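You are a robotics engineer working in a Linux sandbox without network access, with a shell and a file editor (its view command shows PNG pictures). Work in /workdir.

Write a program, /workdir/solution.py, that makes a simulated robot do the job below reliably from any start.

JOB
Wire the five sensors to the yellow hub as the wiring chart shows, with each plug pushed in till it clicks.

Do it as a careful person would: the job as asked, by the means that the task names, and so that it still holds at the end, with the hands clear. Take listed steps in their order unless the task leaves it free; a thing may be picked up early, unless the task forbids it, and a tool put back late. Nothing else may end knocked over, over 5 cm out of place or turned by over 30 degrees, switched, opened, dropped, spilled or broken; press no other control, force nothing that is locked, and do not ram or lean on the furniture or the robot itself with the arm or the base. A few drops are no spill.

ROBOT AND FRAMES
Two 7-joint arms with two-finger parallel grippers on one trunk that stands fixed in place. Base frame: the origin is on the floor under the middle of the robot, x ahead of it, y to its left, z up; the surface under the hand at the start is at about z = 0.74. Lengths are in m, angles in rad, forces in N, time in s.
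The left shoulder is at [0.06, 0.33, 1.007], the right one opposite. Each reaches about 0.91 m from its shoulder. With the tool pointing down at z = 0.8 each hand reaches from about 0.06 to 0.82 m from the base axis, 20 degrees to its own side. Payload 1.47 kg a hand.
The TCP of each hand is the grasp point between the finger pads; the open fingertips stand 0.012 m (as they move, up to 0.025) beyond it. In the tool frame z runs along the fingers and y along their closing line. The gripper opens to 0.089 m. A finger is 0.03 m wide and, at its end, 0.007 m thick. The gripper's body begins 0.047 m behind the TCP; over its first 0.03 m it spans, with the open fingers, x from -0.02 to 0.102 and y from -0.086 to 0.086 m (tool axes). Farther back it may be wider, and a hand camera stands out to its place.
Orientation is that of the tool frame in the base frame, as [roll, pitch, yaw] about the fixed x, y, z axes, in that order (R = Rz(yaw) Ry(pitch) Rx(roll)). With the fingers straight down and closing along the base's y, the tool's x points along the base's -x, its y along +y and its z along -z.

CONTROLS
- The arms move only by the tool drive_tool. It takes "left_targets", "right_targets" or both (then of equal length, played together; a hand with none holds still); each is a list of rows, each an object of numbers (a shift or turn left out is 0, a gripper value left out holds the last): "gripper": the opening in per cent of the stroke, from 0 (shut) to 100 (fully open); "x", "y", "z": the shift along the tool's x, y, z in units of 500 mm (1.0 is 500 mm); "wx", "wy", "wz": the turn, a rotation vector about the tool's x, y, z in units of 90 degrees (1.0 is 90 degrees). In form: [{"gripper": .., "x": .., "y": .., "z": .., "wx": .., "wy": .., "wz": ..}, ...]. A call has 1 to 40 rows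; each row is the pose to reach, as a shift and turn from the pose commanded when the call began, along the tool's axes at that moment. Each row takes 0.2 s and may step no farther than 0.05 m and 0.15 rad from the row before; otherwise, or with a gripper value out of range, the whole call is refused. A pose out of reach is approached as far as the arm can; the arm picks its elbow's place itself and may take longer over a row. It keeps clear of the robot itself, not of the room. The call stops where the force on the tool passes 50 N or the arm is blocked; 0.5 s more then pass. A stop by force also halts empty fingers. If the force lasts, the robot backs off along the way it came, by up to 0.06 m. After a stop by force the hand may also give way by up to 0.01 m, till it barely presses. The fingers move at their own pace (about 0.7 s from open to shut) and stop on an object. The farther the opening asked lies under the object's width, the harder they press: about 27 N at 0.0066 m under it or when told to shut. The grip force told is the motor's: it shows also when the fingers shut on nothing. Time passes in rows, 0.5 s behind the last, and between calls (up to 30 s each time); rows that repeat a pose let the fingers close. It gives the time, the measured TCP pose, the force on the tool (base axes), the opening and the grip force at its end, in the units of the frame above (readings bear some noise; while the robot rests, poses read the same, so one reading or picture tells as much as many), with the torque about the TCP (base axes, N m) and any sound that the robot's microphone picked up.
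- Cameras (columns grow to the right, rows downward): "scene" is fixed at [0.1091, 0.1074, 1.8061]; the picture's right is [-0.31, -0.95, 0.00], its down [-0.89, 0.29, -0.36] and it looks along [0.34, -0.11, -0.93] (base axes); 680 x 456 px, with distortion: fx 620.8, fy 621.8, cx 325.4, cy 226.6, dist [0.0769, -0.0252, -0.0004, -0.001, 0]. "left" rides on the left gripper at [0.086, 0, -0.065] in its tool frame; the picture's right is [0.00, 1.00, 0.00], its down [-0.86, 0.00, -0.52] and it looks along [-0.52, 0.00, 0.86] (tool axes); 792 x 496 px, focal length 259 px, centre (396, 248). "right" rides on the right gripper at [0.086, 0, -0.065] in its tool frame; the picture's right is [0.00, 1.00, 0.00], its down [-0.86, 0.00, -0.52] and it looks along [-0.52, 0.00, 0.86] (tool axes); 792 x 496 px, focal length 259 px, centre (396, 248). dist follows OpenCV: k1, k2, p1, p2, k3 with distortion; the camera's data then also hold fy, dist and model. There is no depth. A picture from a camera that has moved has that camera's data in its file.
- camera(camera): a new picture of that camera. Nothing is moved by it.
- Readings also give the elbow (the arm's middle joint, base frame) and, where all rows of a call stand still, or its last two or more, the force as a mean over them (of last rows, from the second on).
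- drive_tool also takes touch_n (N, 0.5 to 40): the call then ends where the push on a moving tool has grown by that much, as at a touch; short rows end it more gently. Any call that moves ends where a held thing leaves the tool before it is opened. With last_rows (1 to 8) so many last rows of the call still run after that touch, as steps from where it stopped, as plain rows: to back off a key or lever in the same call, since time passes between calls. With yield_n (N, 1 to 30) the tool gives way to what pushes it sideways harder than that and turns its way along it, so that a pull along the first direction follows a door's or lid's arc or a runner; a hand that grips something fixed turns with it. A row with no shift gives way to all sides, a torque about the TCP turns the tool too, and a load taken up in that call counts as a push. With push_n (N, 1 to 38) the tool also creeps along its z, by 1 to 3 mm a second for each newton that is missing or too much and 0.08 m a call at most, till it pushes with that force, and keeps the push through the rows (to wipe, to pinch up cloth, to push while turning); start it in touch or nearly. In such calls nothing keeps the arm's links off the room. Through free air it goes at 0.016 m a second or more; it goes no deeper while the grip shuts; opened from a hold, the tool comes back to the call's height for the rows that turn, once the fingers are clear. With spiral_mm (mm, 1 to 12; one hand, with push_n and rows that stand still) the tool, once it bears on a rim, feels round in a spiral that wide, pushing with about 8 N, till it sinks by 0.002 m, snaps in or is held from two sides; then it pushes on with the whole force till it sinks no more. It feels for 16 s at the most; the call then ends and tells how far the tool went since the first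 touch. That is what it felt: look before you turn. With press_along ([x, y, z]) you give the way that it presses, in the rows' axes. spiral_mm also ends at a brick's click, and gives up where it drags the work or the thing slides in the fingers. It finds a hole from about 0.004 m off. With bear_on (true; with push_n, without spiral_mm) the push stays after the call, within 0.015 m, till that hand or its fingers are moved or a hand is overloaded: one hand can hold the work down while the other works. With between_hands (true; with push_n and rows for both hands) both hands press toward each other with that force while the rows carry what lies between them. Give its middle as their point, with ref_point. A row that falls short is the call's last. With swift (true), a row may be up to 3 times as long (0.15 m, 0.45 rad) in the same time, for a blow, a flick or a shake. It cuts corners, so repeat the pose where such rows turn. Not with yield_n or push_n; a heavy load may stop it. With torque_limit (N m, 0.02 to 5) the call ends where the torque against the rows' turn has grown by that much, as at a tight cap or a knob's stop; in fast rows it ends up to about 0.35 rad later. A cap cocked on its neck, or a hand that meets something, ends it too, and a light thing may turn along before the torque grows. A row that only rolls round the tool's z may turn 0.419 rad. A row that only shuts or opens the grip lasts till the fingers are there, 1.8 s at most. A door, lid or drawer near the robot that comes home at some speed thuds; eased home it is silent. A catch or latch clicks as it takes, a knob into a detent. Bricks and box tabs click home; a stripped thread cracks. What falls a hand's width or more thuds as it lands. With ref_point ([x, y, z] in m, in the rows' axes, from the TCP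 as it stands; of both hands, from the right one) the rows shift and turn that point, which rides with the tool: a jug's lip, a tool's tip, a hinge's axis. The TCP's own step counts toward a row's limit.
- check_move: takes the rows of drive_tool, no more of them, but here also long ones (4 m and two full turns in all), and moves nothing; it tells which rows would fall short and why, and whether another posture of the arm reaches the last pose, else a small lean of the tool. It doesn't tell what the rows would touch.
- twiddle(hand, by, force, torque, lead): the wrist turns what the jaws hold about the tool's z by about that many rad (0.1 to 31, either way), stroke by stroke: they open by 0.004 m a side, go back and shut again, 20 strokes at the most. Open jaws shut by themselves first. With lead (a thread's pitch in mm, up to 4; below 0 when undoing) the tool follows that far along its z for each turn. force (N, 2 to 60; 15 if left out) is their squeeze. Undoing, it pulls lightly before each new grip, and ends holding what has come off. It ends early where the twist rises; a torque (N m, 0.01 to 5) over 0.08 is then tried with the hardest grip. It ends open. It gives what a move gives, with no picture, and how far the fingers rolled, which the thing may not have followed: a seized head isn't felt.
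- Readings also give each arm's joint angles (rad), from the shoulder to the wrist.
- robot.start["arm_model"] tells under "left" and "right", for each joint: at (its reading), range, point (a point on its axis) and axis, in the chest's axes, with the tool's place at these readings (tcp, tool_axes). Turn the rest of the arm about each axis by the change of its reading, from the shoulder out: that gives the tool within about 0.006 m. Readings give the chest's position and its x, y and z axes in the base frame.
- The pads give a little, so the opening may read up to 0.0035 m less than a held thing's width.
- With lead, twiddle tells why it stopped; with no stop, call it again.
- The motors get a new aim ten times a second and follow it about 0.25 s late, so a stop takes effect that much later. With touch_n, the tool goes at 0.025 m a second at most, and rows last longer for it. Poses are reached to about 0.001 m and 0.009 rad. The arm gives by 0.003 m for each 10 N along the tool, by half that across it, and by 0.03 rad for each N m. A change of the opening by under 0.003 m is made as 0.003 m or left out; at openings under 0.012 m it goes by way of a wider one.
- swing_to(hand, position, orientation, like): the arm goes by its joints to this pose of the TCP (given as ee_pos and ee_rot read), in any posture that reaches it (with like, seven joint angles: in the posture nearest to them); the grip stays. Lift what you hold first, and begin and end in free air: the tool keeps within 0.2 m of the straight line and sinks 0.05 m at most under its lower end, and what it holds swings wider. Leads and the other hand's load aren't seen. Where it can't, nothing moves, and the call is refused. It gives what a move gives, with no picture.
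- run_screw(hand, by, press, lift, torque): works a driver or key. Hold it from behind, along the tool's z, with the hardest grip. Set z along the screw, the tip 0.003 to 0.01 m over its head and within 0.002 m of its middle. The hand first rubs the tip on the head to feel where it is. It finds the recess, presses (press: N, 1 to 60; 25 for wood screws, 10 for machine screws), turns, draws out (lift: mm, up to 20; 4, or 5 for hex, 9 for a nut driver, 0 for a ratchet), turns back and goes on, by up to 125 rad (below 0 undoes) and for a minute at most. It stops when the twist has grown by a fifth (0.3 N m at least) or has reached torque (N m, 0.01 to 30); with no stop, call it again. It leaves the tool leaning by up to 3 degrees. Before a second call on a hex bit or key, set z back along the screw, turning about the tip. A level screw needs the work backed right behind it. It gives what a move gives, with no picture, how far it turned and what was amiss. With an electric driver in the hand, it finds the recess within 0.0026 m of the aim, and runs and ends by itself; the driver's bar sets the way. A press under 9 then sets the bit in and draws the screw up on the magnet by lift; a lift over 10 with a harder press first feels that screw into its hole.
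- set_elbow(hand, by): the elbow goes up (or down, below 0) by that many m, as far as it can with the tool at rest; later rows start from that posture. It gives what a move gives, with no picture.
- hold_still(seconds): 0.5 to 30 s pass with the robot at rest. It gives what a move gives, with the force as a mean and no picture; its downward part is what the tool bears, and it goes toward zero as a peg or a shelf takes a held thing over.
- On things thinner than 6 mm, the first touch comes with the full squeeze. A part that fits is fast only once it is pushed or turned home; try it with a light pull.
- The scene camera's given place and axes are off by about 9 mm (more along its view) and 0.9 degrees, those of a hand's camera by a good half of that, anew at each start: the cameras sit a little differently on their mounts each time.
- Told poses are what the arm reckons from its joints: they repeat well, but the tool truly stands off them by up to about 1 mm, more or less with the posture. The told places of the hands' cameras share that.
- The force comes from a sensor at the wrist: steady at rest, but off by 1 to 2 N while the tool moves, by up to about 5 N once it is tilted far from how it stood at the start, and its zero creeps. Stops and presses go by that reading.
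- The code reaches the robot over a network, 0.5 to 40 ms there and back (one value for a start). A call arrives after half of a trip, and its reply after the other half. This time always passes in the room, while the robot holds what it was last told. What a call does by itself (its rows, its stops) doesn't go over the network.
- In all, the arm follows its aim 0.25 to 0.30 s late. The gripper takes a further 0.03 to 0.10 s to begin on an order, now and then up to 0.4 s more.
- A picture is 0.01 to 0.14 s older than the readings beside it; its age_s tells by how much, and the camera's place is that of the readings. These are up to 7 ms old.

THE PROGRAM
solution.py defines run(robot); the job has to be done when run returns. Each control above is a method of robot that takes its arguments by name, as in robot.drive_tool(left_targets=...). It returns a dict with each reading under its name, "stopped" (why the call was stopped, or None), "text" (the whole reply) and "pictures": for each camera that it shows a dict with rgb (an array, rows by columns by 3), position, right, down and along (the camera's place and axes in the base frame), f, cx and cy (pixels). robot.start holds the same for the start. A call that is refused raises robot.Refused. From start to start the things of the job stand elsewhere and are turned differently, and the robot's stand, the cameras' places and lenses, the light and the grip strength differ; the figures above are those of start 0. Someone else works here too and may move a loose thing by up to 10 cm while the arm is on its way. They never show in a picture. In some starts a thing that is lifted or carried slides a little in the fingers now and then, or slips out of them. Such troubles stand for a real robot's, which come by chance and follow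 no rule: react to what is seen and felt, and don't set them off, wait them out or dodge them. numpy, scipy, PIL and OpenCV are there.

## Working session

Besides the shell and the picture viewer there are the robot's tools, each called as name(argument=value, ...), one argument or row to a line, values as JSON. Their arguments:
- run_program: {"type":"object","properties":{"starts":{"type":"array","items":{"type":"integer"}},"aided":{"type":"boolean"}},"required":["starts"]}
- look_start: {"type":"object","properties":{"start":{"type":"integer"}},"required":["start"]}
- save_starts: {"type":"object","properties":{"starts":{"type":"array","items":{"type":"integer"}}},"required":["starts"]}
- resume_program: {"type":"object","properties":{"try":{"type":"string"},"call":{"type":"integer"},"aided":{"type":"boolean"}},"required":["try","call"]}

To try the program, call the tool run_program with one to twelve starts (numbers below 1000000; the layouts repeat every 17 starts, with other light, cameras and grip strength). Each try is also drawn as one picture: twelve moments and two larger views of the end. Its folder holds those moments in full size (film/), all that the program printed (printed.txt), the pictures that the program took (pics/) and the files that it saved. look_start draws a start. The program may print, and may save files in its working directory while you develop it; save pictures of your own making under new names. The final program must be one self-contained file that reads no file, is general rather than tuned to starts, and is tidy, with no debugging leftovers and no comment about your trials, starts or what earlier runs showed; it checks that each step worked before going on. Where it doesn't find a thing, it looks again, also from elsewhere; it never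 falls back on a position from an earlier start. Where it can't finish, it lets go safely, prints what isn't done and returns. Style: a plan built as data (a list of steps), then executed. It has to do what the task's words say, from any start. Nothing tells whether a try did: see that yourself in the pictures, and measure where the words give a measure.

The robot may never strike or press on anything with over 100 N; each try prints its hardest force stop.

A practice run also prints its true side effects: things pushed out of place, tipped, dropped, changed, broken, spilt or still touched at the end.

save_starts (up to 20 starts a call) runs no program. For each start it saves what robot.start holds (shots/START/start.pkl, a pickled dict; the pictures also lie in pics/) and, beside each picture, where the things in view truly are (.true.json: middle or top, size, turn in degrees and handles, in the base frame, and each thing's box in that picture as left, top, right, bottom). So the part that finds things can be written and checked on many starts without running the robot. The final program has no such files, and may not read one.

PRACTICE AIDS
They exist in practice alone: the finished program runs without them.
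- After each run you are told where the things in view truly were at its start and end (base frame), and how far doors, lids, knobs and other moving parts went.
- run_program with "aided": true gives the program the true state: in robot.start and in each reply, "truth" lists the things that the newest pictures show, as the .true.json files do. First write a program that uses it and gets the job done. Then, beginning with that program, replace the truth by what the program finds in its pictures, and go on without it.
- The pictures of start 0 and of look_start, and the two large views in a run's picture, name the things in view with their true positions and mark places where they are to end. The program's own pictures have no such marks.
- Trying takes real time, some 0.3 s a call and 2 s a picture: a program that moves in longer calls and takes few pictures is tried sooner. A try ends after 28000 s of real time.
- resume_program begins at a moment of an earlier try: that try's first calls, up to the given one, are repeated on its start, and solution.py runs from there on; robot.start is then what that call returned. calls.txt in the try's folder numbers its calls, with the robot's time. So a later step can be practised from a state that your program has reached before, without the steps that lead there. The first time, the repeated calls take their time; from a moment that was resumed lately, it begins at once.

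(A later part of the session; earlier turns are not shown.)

View /workdir/tmp/a.png

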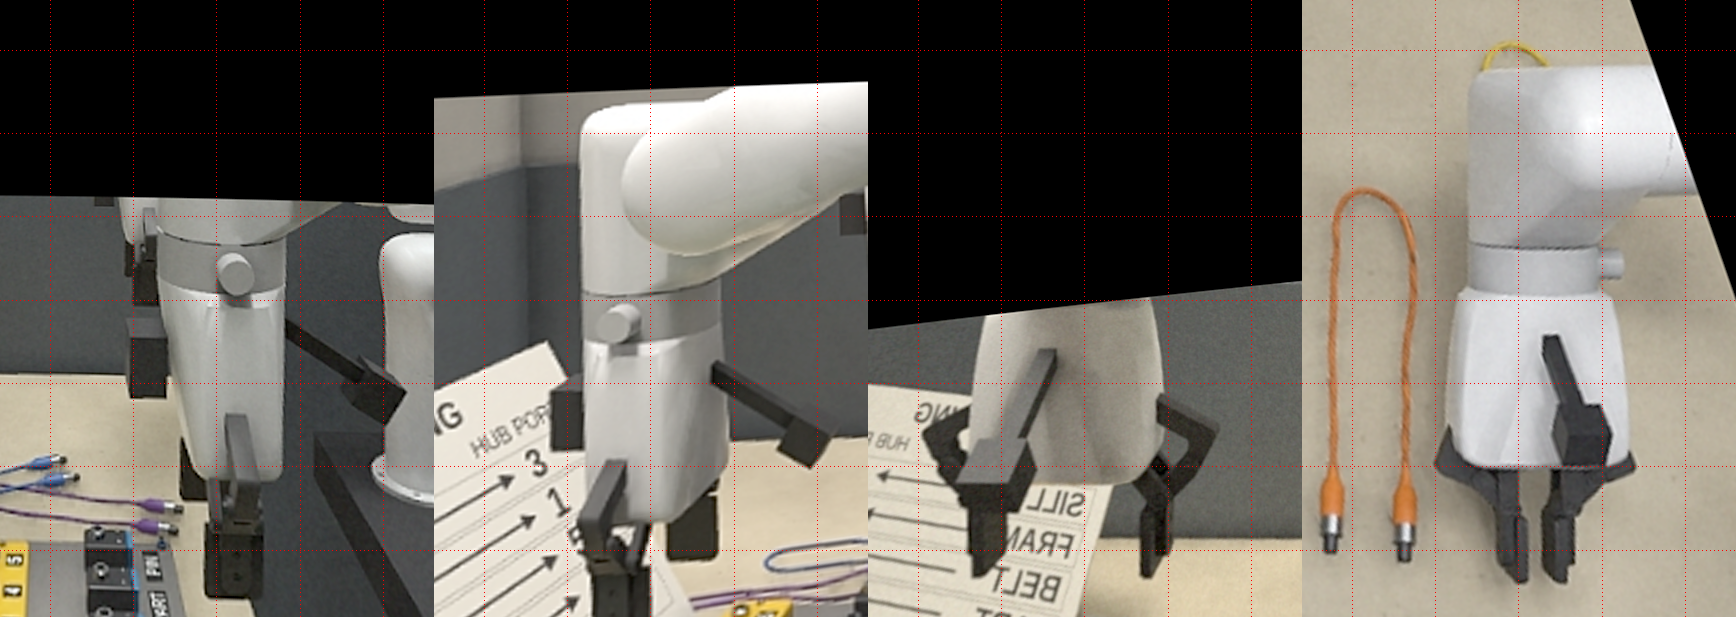

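```bash
cd /workdir; ls; ls dev; cat dev/lib0.py; cat dev/kin.py
```

```text
dev
pics
runs
shots
solution.py
start0
tmp
cal.pkl
kin.py
lib0.py
t_cal.py
t_fing.py
t_hub.py
t_model.py
t_sock.py
vis.py
import numpy as np, cv2, pickle, time
from scipy.spatial.transform import Rotation as Rot, Slerp
def unit(v):
    v=np.asarray(v,float); return v/np.linalg.norm(v)
def rv(v): return Rot.from_rotvec(v).as_matrix()
DOWN=np.diag([-1.,1,-1])
class Rig:
    def __init__(s,robot):
        s.r=robot; s.last=dict(robot.start); s.n=0; s.t0=time.time()
    def upd(s,rep,tag=''):
        s.last.update(rep)
        return rep
    def pose(s,h):
        return np.array(s.last[h+'_ee_pos']),Rot.from_euler('xyz',s.last[h+'_ee_rot']).as_matrix()
    def rows(s,h,way,step=0.04,turn=0.12,grip=None):
        p0,R0=s.pose(h); out=[]; p,R=p0,R0
        for q,Q in way:
            q=np.array(q,float)
            w=Rot.from_matrix(R.T@Q).as_rotvec()
            n=max(1,int(np.ceil(max(np.linalg.norm(q-p)/step,np.linalg.norm(w)/turn))))
            for k in range(1,n+1):
                pk=p+(q-p)*k/n; Rk=R@rv(w*k/n)
                d=R0.T@(pk-p0)/0.5; a=Rot.from_matrix(R0.T@Rk).as_rotvec()/(np.pi/2)
                row=dict(x=d[0],y=d[1],z=d[2],wx=a[0],wy=a[1],wz=a[2])
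                row={k:float(v) for k,v in row.items()}
                if grip is not None: row['gripper']=grip
                out.append(row)
            p,R=q,Q
        return out
    def go(s,h,p,R,step=0.04,turn=0.12,grip=None,**kw):
        while True:
            rows=s.rows(h,[(p,R)],step,turn,grip)
            rep=s.upd(s.r.drive_tool(**{h+'_targets':rows[:40]},**kw))
            if len(rows)<=40 or rep['stopped']: break
        q,Q=s.pose(h)
        print(f"go {h} t={rep['clock']} wall={time.time()-s.t0:.1f} err={np.round((q-p)*1000,1)} rot={np.round(Rot.from_matrix(Q@R.T).as_rotvec(),3)} F={rep[h+'_force']} w={rep[h+'_width']} stop={rep['stopped']} q={rep[h+'_joint angles']} pics={list(rep.get('pictures',{}))} snd={rep.get('sound')}")
        return rep
    def grip(s,h,g,n=1):
        rep=s.upd(s.r.drive_tool(**{h+'_targets':[{'gripper':g}]*n}))
        print(f"grip {h} t={rep['clock']} F={rep[h+'_force']} w={rep[h+'_width']} gf={rep[h+'_gripper_force']} stop={rep['stopped']}")
        return rep
    def snap(s,c,name=None):
        rep=s.r.camera(camera=c); pic=rep['pictures'][c]
        s.n+=1
        pickle.dump((pic,{k:v for k,v in s.last.items() if k not in('pictures','text')},rep.get('truth')),open(f'snap{s.n:03d}_{name or c}.pkl','wb'))
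        return pic
CORNER=np.array([-0.015,0,0.0253])
def slant(d,a):
    """tool frame for plug direction d (horizontal), slant a"""
    d=unit([d[0],d[1],0]); z=np.sin(a)*d+np.cos(a)*np.array([0,0,-1.]); x=np.cos(a)*d+np.sin(a)*np.array([0,0,1.])
    return np.column_stack([x,np.cross(z,x),z])
def upright(u,a):
    """tool frame with the plug down and the camera toward u"""
    u=unit([u[0],u[1],0]); b=np.pi/2-a
    z=-np.sin(b)*u+np.cos(b)*np.array([0,0,-1.]); x=np.cos(b)*u-np.sin(b)*np.array([0,0,1.])
    return np.column_stack([x,np.cross(z,x),z])
def plugs(rep,col):
    return [t for t in rep['truth'] if t['name']==col+' plug']
def show(rep,col):
    print('   ',[(t['centre'],t['yaw'],t['tilt']) for t in plugs(rep,col)])
def pick(g,h,t,a,c=0.030):
    y=np.radians(t['yaw']-90); d=np.array([np.cos(y),np.sin(y),0])
    R=slant(d,a); tip=np.array(t['centre'])+0.0235*d; tip[2]=0.7475
    corner=tip-c*d; corner[2]=0.7410
    p=corner-R@CORNER
    g.go(h,p+[0,0,0.08],R,grip=36)
    g.go(h,p+[0,0,0.01],R,grip=36); g.go(h,p,R,step=0.005)
    rep=g.grip(h,0)
    q,Q=g.pose(h)
    return Q.T@(tip-q),Q.T@d,rep
import numpy as np
from scipy.spatial.transform import Rotation as Rot
class Chain:
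    def __init__(self, start, hand):
        m = start['arm_model'][hand]
        A = np.array(start['chest axes'], float).T
        o = np.array(start['chest position'], float)
        self.at = np.array(m['at']); self.lo, self.hi = np.array(m['range']).T
        self.point = np.array(m['point']) @ A.T + o
        ax = np.array(m['axis']) @ A.T
        self.axis = ax / np.linalg.norm(ax, axis=1)[:, None]
        self.tcp = A @ m['tcp'] + o
        self.axes = Rot.from_matrix(A @ np.array(m['tool_axes']).T).as_matrix()
        self.K = np.array([np.cross(np.eye(3), a) for a in self.axis]); self.KK = self.K @ self.K
    def forward(self, q):
        d = np.atleast_2d(q) - self.at; n = len(d)
        R = np.tile(np.eye(3), (n, 1, 1)); t = np.zeros((n, 3))
        P = np.empty((n, 7, 3)); W = np.empty((n, 7, 3))
        s, c = np.sin(d), 1 - np.cos(d)
        for i in range(7):
            P[:, i] = R @ self.point[i] + t; W[:, i] = R @ self.axis[i]
            R = R @ (np.eye(3) + s[:, i, None, None] * self.K[i] + c[:, i, None, None] * self.KK[i])
            t = P[:, i] - R @ self.point[i]
        return R @ self.tcp + t, R @ self.axes, P, W
    def solve(self, p, R, q, rest=None, rounds=40, margin=0.08):
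        q = np.array(np.broadcast_to(q, (len(p), 7)), float)
        for k in range(rounds):
            a, A, P, W = self.forward(q)
            e = np.hstack([p - a, 0.2 * Rot.from_matrix(R @ A.transpose(0, 2, 1)).as_rotvec()])
            J = np.concatenate([np.cross(W, a[:, None] - P), 0.2 * W], 2).transpose(0, 2, 1)
            pull = np.zeros_like(q)
            if rest is not None and k < rounds - 8: pull = 0.2 * (rest - q)
            r = e - (J @ pull[..., None])[..., 0]
            dq = pull + (J.transpose(0, 2, 1) @ np.linalg.solve(J @ J.transpose(0, 2, 1) + 2e-4 * np.eye(6), r[..., None]))[..., 0]
            dq *= np.minimum(1, 0.4 / (np.abs(dq).max(1, keepdims=True) + 1e-9))
            q = np.clip(q + dq, self.lo + margin, self.hi - margin)
        return q, np.linalg.norm(e, axis=1)
```

```bash
cd /workdir; cat dev/vis.py; cat dev/t_hub.py; cat dev/t_cal.py; cat dev/t_sock.py; cat solution.py
```

```text
import numpy as np, cv2, json, pickle, glob
def load(path):
    d=json.load(open(path[:-4]+'.json'))
    for k in ('position','right','down','along'): d[k]=np.array(d[k])
    d['rgb']=cv2.imread(path)[...,::-1].copy()
    return d
def proj(c,P):
    q=np.asarray(P,float)-c['position']
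    z=q@c['along']
    return np.stack([c['cx']+c['f']*(q@c['right'])/z,c['cy']+c['f']*(q@c['down'])/z],-1)
def ray(c,uv):
    uv=np.asarray(uv,float)
    return c['along']+((uv[...,0]-c['cx'])/c['f'])[...,None]*c['right']+((uv[...,1]-c['cy'])/c['f'])[...,None]*c['down']
def onz(c,uv,z):
    d=ray(c,uv); return c['position']+d*((z-c['position'][2])/d[...,2])[...,None]
def tri(obs):
    A=np.zeros((3,3));b=np.zeros(3)
    for c,uv in obs:
        d=ray(c,uv);d/=np.linalg.norm(d);M=np.eye(3)-np.outer(d,d);A+=M;b+=M@c['position']
    P=np.linalg.solve(A,b)
    return P,[np.round(proj(c,P)-uv,1) for c,uv in obs]
def plane(c,o,ex,ey,w,h,s):
    u,v=np.meshgrid((np.arange(int(w/s))+.5)*s-w/2,(np.arange(int(h/s))+.5)*s-h/2)
    P=np.array(o)+u[...,None]*np.array(ex)+v[...,None]*np.array(ey)
    uv=proj(c,P).astype(np.float32)
    return cv2.remap(c['rgb'],uv[...,0],uv[...,1],cv2.INTER_CUBIC)
def save(n,rgb): cv2.imwrite('/workdir/tmp/'+n+'.png',np.ascontiguousarray(rgb[...,::-1]))
def grid(ims,n):
    ims=list(ims); h=max(i.shape[0] for i in ims); w=max(i.shape[1] for i in ims)
    ims=[np.pad(i,((0,h-i.shape[0]),(0,w-i.shape[1]),(0,0))) for i in ims]
    while len(ims)%n: ims.append(np.zeros_like(ims[0]))
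    return np.vstack([np.hstack(ims[k:k+n]) for k in range(0,len(ims),n)])
from vis import *
def projd(c,P):
    q=np.asarray(P,float)-c['position']; z=q@c['along']; z=np.where(z>0.01,z,np.nan)
    x,y=(q@c['right'])/z,(q@c['down'])/z
    if 'dist' in c:
        k1,k2,p1,p2,k3=c['dist']; r=x*x+y*y; r=np.where(r<1.2,r,np.nan); g=1+r*(k1+r*(k2+r*k3))
        x,y=x*g+2*p1*x*y+p2*(r+2*x*x),y*g+p1*(r+2*y*y)+2*p2*x*y
    return np.stack([c['cx']+c['f']*x,c['cy']+c.get('fy',c['f'])*y],-1)
def find_hub(pics):
    s=0.004; X,Y=np.meshgrid(np.arange(0.2,1.0,s),np.arange(-0.6,0.6,s),indexing='ij')
    P=np.stack([X,Y,np.full_like(X,0.772)],-1); acc=np.zeros(X.shape,np.float32)
    for c in pics:
        uv=np.nan_to_num(projd(c,P),nan=-9).astype(np.float32)
        hsv=cv2.cvtColor(cv2.remap(c['rgb'],uv[...,0],uv[...,1],cv2.INTER_LINEAR),cv2.COLOR_RGB2HSV)
        acc+=(hsv[...,0]>=16)&(hsv[...,0]<=34)&(hsv[...,1]>165)&(hsv[...,2]>45)
    acc=np.minimum(acc,1)
    best=(-9,)
    u,v=np.meshgrid(np.arange(-50,51)*s,np.arange(-50,51)*s,indexing='ij')
    for a in np.radians(np.arange(-60,61,2)):
        p,q=np.abs(u*np.cos(a)+v*np.sin(a)),np.abs(-u*np.sin(a)+v*np.cos(a))
        i=(p<0.028)&(q<0.135); o=(p<0.06)&(q<0.17)&~((p<0.036)&(q<0.143))
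        r=cv2.filter2D(acc,-1,(i/i.sum()-o/o.sum()).astype(np.float32)); k=np.unravel_index(r.argmax(),r.shape)
        if r[k]>best[0]: best=(r[k],X[k],Y[k],a)
    return best
if __name__=='__main__':
  for i in range(17):
    d=pickle.load(open(f'../shots/{i}/start.pkl','rb'))
    b=find_hub(d['pictures'].values()); print(i,np.round(b[:3],3),round(np.degrees(b[3])),[t['centre'][:2]+[t['yaw']] for t in json.load(open(f'../shots/{i}/pics/000_scene.true.json'))['things'] if 'chart' in t['name']])
from vis import *
np.set_printoptions(linewidth=200,suppress=True)
from t_hub import find_hub
from scipy.spatial.transform import Rotation as Rot
from scipy.optimize import least_squares
from scipy.ndimage import gaussian_filter1d
def rv(v): return Rot.from_rotvec(v).as_matrix()
NX,NZ,NP,DX,DZ,DP=-0.1697,0.7485,0.068,-0.024,0.7745,0.050
def labels(m=(NX,NZ,NP,DX,DZ,DP)):
    k=np.arange(2,-3,-1.)
    return np.vstack([np.column_stack([np.full(5,m[0]),k*m[2],np.full(5,m[1])]),np.column_stack([np.full(5,m[3]),k*m[5],np.full(5,m[4])])])
HALF=[(0.009,0.0265)]*5+[(0.009,0.0095)]*5
def fix(c,e):
    A=np.column_stack([c['right'],c['down'],c['along']]); B=A@rv(e[3:])
    return dict(c,position=c['position']+A@e[:3],right=B[:,0],down=B[:,1],along=B[:,2])
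def world(b,P): return P@rv([0,0,b[2]]).T+[b[0],b[1],0]
def patch(c,o,b,hx,hy,s):
    R=rv([0,0,b[2]]); u,v=np.meshgrid(np.arange(-round(hx/s),round(hx/s)+1)*s,np.arange(-round(hy/s),round(hy/s)+1)*s,indexing='ij')
    uv=proj(c,o+u[...,None]*R[:,0]+v[...,None]*R[:,1]).astype(np.float32)
    return cv2.remap(c['rgb'][...,0].astype(np.float32),uv[...,0],uv[...,1],cv2.INTER_CUBIC),uv
def clear(uv):
    u,v=uv[...,0],uv[...,1]
    return (u>2)&(u<789)&(v>2)&(v<275)
def coarse(c,b,near):
    s=0.001; maps=[]
    for o,(hx,hy) in zip(world(b,labels()),HALF):
        n,m=round(hx/s),round(hy/s)
        g,uv=patch(c,o,b,(n+36)*s,(m+36)*s,s); g=np.log(np.maximum(g,0)+15)
        u,v=np.abs(np.mgrid[-n-4:n+5,-m-4:m+5]); d=np.maximum(u-n,v-m)
        g=cv2.morphologyEx(g,cv2.MORPH_OPEN,np.ones((5,5))); sides=[]
        for sel in (np.mgrid[-n-4:n+5,-m-4:m+5][k]*sg>=(n,m)[k]-3 for k in (0,1) for sg in (-1,1)):
            o_,i_=sel&(d>0)&(d<4)&((u<=n)|(v<=m)),sel&(d<0)&(d>-3)
            sides.append(cv2.matchTemplate(g,(o_/o_.sum()-i_/i_.sum()).astype(np.float32),cv2.TM_CCORR))
        ok=cv2.erode(clear(uv).astype(np.uint8),np.ones(d.shape,np.uint8))[n+4:-n-4,m+4:-m-4]
        maps.append(np.maximum(np.mean(sides,0)+np.min(sides,0),0)*ok)
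    tot=sum(cv2.GaussianBlur(cv2.dilate(np.minimum(m,1.5),np.ones((near,near))),(0,0),2) for m in maps)
    k=np.unravel_index(tot.argmax(),tot.shape); u,v=np.indices(tot.shape); out=[]
    for m in maps:
        m=m*(np.hypot(u-k[0],v-k[1])<=near)
        out.append(rv([0,0,b[2]])[:,:2]@((np.array(np.unravel_index(m.argmax(),m.shape))-32)*s) if m.max()>0.4 else np.full(3,np.nan))
    return np.array(out)
def edges(prof,half,s,reach):
    d=gaussian_filter1d(prof,0.0005/s,order=1); x=(np.arange(len(d))-(len(d)-1)/2)*s; out=[]
    for sg in (-1,1):
        w=np.where(np.abs(x-sg*half)<reach,sg*d,-9e9); k=w.argmax()
        if min(w[k-1],w[k+1])<-1e9 or w[k]<=0: return None
        out.append(x[k]+s*0.5*(w[k-1]-w[k+1])/(w[k-1]-2*w[k]+w[k+1]))
    return out
def observe(c,b,shift,reach):
    s=0.00025; obs=[]; R=rv([0,0,b[2]])
    for i,(o,(hx,hy)) in enumerate(zip(world(b,labels())+shift,HALF)):
        if np.isnan(o[0]): continue
        g,uv=patch(c,o,b,hx+reach+0.002,hy+reach+0.002,s)
        m=int((reach+0.004)/s)
        if not clear(uv[m-12:-m+12,m-12:-m+12]).all(): continue
        ex=edges(np.percentile(g[:,m:-m],15,axis=1),hx,s,reach); ey=edges(np.percentile(g[m:-m],30,axis=0),hy,s,reach)
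        if ex is None or ey is None or abs(ex[1]-ex[0]-2*hx)>0.003 or abs(ey[1]-ey[0]-2*hy)>0.005: continue
        obs.append((i,proj(c,o+R[:,0]*np.mean(ex)+R[:,1]*np.mean(ey)),ex[1]-ex[0],ey[1]-ey[0]))
    return obs
def resid(x,views,obs,m=None):
    b=x[:3]; L=world(b,labels(m) if m is not None else labels()); r=[x[3:15]/np.tile([.005]*3+[.01]*3,2),x[15:]/0.0004]
    for k,((h,c),o) in enumerate(zip(views,obs)):
        if not o: continue
        cc=fix(c,x[3+6*h:9+6*h]); idx=[t[0] for t in o]
        r.append(((proj(cc,L[idx]+x[15+3*k:18+3*k])-[t[1] for t in o])/0.2).ravel())
    return np.concatenate(r)
def calibrate(views,b):
    x=np.zeros(15+3*len(views)); x[:3]=b
    for it,reach in enumerate((0.003,0.003,0.003)):
        obs=[]
        for h,c in views:
            cc=fix(c,x[3+6*h:9+6*h])
            obs.append(observe(cc,x[:3],coarse(cc,x[:3],(13,9,7)[it]),reach))
        x=least_squares(resid,x,args=(views,obs),loss='soft_l1',x_scale=0.001).x
    return x,obs
def runs():
    return {int(p.split('start')[1]):p for p in glob.glob('../runs/00[89]_start*')}
if __name__=='__main__':
  out={}
  for i,p in sorted(runs().items()):
    f=sorted(glob.glob(p+'/pics/*.png')); pics=[load(x) for x in f]
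    _,x,y,a=find_hub(pics[:6])
    views=[(int('right' in n),c) for n,c in zip(f[6:],pics[6:])]
    x,obs=calibrate(views,[x+0.012,y,a])
    r=resid(x,views,obs)[len(x)-3:]*0.2
    print(i,np.round(x[:3],4),np.round(x[3:15]*1e3,1),[len(o) for o in obs],'rms',r.std().round(2),'pose',(x[15:].std()*1e3).round(2))
    out[i]=(x,[(h,{k:v for k,v in c.items() if k!='rgb'}) for h,c in views],obs)
  pickle.dump(out,open('cal.pkl','wb'))
from t_cal import *
D=pickle.load(open('cal.pkl','rb')); rows=[]
for nm,sx,p,z in (('sensor',-0.111,0.068,0.7885),('hub',0.0,0.05,0.7825)):
    A=[];y=[]; ims={}
    for i,path in sorted(runs().items()):
        x,views,obs=D[i]; f=sorted(glob.glob(path+'/pics/*.png'))[6:]
        for k,n in enumerate(f):
            h=views[k][0]; c=fix(load(n),x[3+6*h:9+6*h]); c['position']=c['position']-x[15+3*k:18+3*k]
            for j in range(-2,3):
                o=world(x[:3],np.array([sx,j*p,z])); g,uv=patch(c,o,x[:3],0.012,0.012,0.0002)
                if not clear(uv).all(): continue
                u,v=np.mgrid[-35:36,-35:36]*0.2; d=np.hypot(u,v); T=((d>4.7)&(d<6.0))/((d>4.7)&(d<6.0)).sum()-(d<4.0)/(d<4.0).sum()
                r=cv2.matchTemplate(g,T.astype(np.float32),cv2.TM_CCOEFF_NORMED); q=np.unravel_index(r.argmax(),r.shape)
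                if r.max()<0.5: continue
                off=(np.array(q)-25)*0.0002; s=(c['position']-o); s=s[:2]/s[2]
                A+=[[1,0,0,-s[0]],[0,1,j,-s[1]]]; y+=list(off)
                ims.setdefault(k%4,[]).append(g/g.mean())
    A=np.array(A);y=np.array(y); s=least_squares(lambda t:(A@t-y)/0.0003,np.zeros(4),loss='cauchy').x
    print(nm,len(y),'dx,dy,dpitch,dz mm',np.round(s*1e3,2),'mad',np.median(np.abs(A@s-y))*1e3)
    rows+=[np.clip(np.median(v,0)*110,0,255).astype(np.uint8) for k,v in sorted(ims.items())]
save('a',np.repeat(np.hstack(rows)[...,None],3,2))
import numpy as np, cv2, pickle, time
from scipy.spatial.transform import Rotation as Rot, Slerp
def unit(v):
    v=np.asarray(v,float); return v/np.linalg.norm(v)
def rv(v): return Rot.from_rotvec(v).as_matrix()
DOWN=np.diag([-1.,1,-1])
class Rig:
    def __init__(s,robot):
        s.r=robot; s.last=dict(robot.start); s.n=0; s.t0=time.time()
    def upd(s,rep,tag=''):
        s.last.update(rep)
        return rep
    def pose(s,h):
        return np.array(s.last[h+'_ee_pos']),Rot.from_euler('xyz',s.last[h+'_ee_rot']).as_matrix()
    def rows(s,h,way,step=0.04,turn=0.12,grip=None):
        p0,R0=s.pose(h); out=[]; p,R=p0,R0
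        for q,Q in way:
            q=np.array(q,float)
            w=Rot.from_matrix(R.T@Q).as_rotvec()
            n=max(1,int(np.ceil(max(np.linalg.norm(q-p)/step,np.linalg.norm(w)/turn))))
            for k in range(1,n+1):
                pk=p+(q-p)*k/n; Rk=R@rv(w*k/n)
                d=R0.T@(pk-p0)/0.5; a=Rot.from_matrix(R0.T@Rk).as_rotvec()/(np.pi/2)
                row=dict(x=d[0],y=d[1],z=d[2],wx=a[0],wy=a[1],wz=a[2])
                row={k:float(v) for k,v in row.items()}
                if grip is not None: row['gripper']=grip
                out.append(row)
            p,R=q,Q
        return out
    def go(s,h,p,R,step=0.04,turn=0.12,grip=None,**kw):
        while True:
            rows=s.rows(h,[(p,R)],step,turn,grip)
            rep=s.upd(s.r.drive_tool(**{h+'_targets':rows[:40]},**kw))
            if len(rows)<=40 or rep['stopped']: break
        q,Q=s.pose(h)
        print(f"go {h} t={rep['clock']} wall={time.time()-s.t0:.1f} err={np.round((q-p)*1000,1)} rot={np.round(Rot.from_matrix(Q@R.T).as_rotvec(),3)} F={rep[h+'_force']} w={rep[h+'_width']} stop={rep['stopped']} q={rep[h+'_joint angles']} pics={list(rep.get('pictures',{}))} snd={rep.get('sound')}")
        return rep
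    def grip(s,h,g,n=1):
        rep=s.upd(s.r.drive_tool(**{h+'_targets':[{'gripper':g}]*n}))
        print(f"grip {h} t={rep['clock']} F={rep[h+'_force']} w={rep[h+'_width']} gf={rep[h+'_gripper_force']} stop={rep['stopped']}")
        return rep
    def snap(s,c,name=None):
        rep=s.r.camera(camera=c); pic=rep['pictures'][c]
        s.n+=1
        pickle.dump((pic,{k:v for k,v in s.last.items() if k not in('pictures','text')},rep.get('truth')),open(f'snap{s.n:03d}_{name or c}.pkl','wb'))
        return pic
CORNER=np.array([-0.015,0,0.0253])
def slant(d,a):
    """tool frame for plug direction d (horizontal), slant a"""
    d=unit([d[0],d[1],0]); z=np.sin(a)*d+np.cos(a)*np.array([0,0,-1.]); x=np.cos(a)*d+np.sin(a)*np.array([0,0,1.])
    return np.column_stack([x,np.cross(z,x),z])
def upright(u,a):
    """tool frame with the plug down and the camera toward u"""
    u=unit([u[0],u[1],0]); b=np.pi/2-a
    z=-np.sin(b)*u+np.cos(b)*np.array([0,0,-1.]); x=np.cos(b)*u-np.sin(b)*np.array([0,0,1.])
    return np.column_stack([x,np.cross(z,x),z])
def plugs(rep,col):
    return [t for t in rep['truth'] if t['name']==col+' plug']
def show(rep,col):
    print('   ',[(t['centre'],t['yaw'],t['tilt']) for t in plugs(rep,col)])
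def pick(g,h,t,a,c=0.030):
    y=np.radians(t['yaw']-90); d=np.array([np.cos(y),np.sin(y),0])
    R=slant(d,a); tip=np.array(t['centre'])+0.0235*d; tip[2]=0.7475
    corner=tip-c*d; corner[2]=0.7410
    p=corner-R@CORNER
    g.go(h,p+[0,0,0.08],R,grip=36)
    g.go(h,p+[0,0,0.01],R,grip=36); g.go(h,p,R,step=0.005)
    rep=g.grip(h,0)
    q,Q=g.pose(h)
    return Q.T@(tip-q),Q.T@d,rep
import numpy as np
from scipy.spatial.transform import Rotation as Rot
class Chain:
    def __init__(self, start, hand):
        m = start['arm_model'][hand]
        A = np.array(start['chest axes'], float).T
        o = np.array(start['chest position'], float)
        self.at = np.array(m['at']); self.lo, self.hi = np.array(m['range']).T
        self.point = np.array(m['point']) @ A.T + o
        ax = np.array(m['axis']) @ A.T
        self.axis = ax / np.linalg.norm(ax, axis=1)[:, None]
        self.tcp = A @ m['tcp'] + o
        self.axes = Rot.from_matrix(A @ np.array(m['tool_axes']).T).as_matrix()
        self.K = np.array([np.cross(np.eye(3), a) for a in self.axis]); self.KK = self.K @ self.K
    def forward(self, q):
        d = np.atleast_2d(q) - self.at; n = len(d)
        R = np.tile(np.eye(3), (n, 1, 1)); t = np.zeros((n, 3))
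        P = np.empty((n, 7, 3)); W = np.empty((n, 7, 3))
        s, c = np.sin(d), 1 - np.cos(d)
        for i in range(7):
            P[:, i] = R @ self.point[i] + t; W[:, i] = R @ self.axis[i]
            R = R @ (np.eye(3) + s[:, i, None, None] * self.K[i] + c[:, i, None, None] * self.KK[i])
            t = P[:, i] - R @ self.point[i]
        return R @ self.tcp + t, R @ self.axes, P, W
    def solve(self, p, R, q, rest=None, rounds=40, margin=0.08):
        q = np.array(np.broadcast_to(q, (len(p), 7)), float)
        for k in range(rounds):
            a, A, P, W = self.forward(q)
            e = np.hstack([p - a, 0.2 * Rot.from_matrix(R @ A.transpose(0, 2, 1)).as_rotvec()])
            J = np.concatenate([np.cross(W, a[:, None] - P), 0.2 * W], 2).transpose(0, 2, 1)
            pull = np.zeros_like(q)
            if rest is not None and k < rounds - 8: pull = 0.2 * (rest - q)
            r = e - (J @ pull[..., None])[..., 0]
            dq = pull + (J.transpose(0, 2, 1) @ np.linalg.solve(J @ J.transpose(0, 2, 1) + 2e-4 * np.eye(6), r[..., None]))[..., 0]
            dq *= np.minimum(1, 0.4 / (np.abs(dq).max(1, keepdims=True) + 1e-9))
            q = np.clip(q + dq, self.lo + margin, self.hi - margin)
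        return q, np.linalg.norm(e, axis=1)
def projd(c,P):
    q=np.asarray(P,float)-c['position']; z=q@c['along']; z=np.where(z>0.01,z,np.nan)
    x,y=(q@c['right'])/z,(q@c['down'])/z
    if 'dist' in c:
        k1,k2,p1,p2,k3=c['dist']; r=x*x+y*y; r=np.where(r<1.2,r,np.nan); g=1+r*(k1+r*(k2+r*k3))
        x,y=x*g+2*p1*x*y+p2*(r+2*x*x),y*g+p1*(r+2*y*y)+2*p2*x*y
    return np.stack([c['cx']+c['f']*x,c['cy']+c.get('fy',c['f'])*y],-1)
def find_hub(pics):
    s=0.004; X,Y=np.meshgrid(np.arange(0.2,1.0,s),np.arange(-0.6,0.6,s),indexing='ij')
    P=np.stack([X,Y,np.full_like(X,0.772)],-1); acc=np.zeros(X.shape,np.float32)
    for c in pics:
        uv=np.nan_to_num(projd(c,P),nan=-9).astype(np.float32)
        hsv=cv2.cvtColor(cv2.remap(c['rgb'],uv[...,0],uv[...,1],cv2.INTER_LINEAR),cv2.COLOR_RGB2HSV)
        acc+=(hsv[...,0]>=16)&(hsv[...,0]<=34)&(hsv[...,1]>165)&(hsv[...,2]>45)
    acc=np.minimum(acc,1)
    best=(-9,)
    u,v=np.meshgrid(np.arange(-50,51)*s,np.arange(-50,51)*s,indexing='ij')
    for a in np.radians(np.arange(-60,61,2)):
        p,q=np.abs(u*np.cos(a)+v*np.sin(a)),np.abs(-u*np.sin(a)+v*np.cos(a))
        i=(p<0.028)&(q<0.135); o=(p<0.06)&(q<0.17)&~((p<0.036)&(q<0.143))
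        r=cv2.filter2D(acc,-1,(i/i.sum()-o/o.sum()).astype(np.float32)); k=np.unravel_index(r.argmax(),r.shape)
        if r[k]>best[0]: best=(r[k],X[k],Y[k],a)
    return best
def look(yaw,tilt): return rv([0,0,np.radians(yaw)])@rv([0,np.radians(tilt),0])@DOWN
def run(robot):
    g=Rig(robot)
    _,x,y,a=find_hub(robot.start['pictures'].values())
    H=np.array([x,y,0])
    def swing(h,p,R):
        C=Chain(robot.start,h); s=1 if h=='left' else -1
        rest=np.array([0.5,0.3,-0.3,1.7,0,1.3,-2.0])
        q,e=C.solve(np.array([p]),R[None],rest,rest)
        t=g.last['clock']
        try: rep=g.upd(robot.swing_to(hand=h,position=[float(v) for v in p],orientation=[float(v) for v in Rot.from_matrix(R).as_euler('xyz')],like=[float(v) for v in q[0]]))
        except robot.Refused as e: print('REFUSED',e); return
        a,A=g.pose(h)
        print('swing',h,round(rep['clock']-t,1),np.round(q[0],2),np.round(e,4),rep[h+'_joint angles'],np.round((a-p)*1e3,1),rep['stopped'])
    swing('left',np.array([x-0.15,y+0.38,1.04]),look(0,10)); g.snap('left')
    swing('right',np.array([x-0.15,y-0.38,1.04]),look(0,10)); g.snap('right')
    g.snap('scene')
    for h,s in (('left',1),('right',-1)):
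        g.go(h,H+[-0.08,s*0.04,1.0],look(s*10,-20),turn=0.14,step=0.048); g.snap(h)
        g.go(h,H+[-0.06,s*0.04,0.93],look(s*10,0),turn=0.14,step=0.048); g.snap(h)
        g.go(h,H+[-0.06,s*0.09,0.95],look(s*80,5),turn=0.14,step=0.048); g.snap(h)
        g.go(h,H+[-0.09,s*0.05,0.87],look(s*30,-15),turn=0.14,step=0.048,grip=18); g.snap(h)
        swing(h,np.array([x-0.15,y+s*0.38,1.04]),look(0,10))
    rep=g.grip('left',0); print('GRIPF',rep['left_gripper_force'])
_log=open('log.txt','w')
def print(*a): _log.write(' '.join(map(str,a))+'\n'); _log.flush()
```

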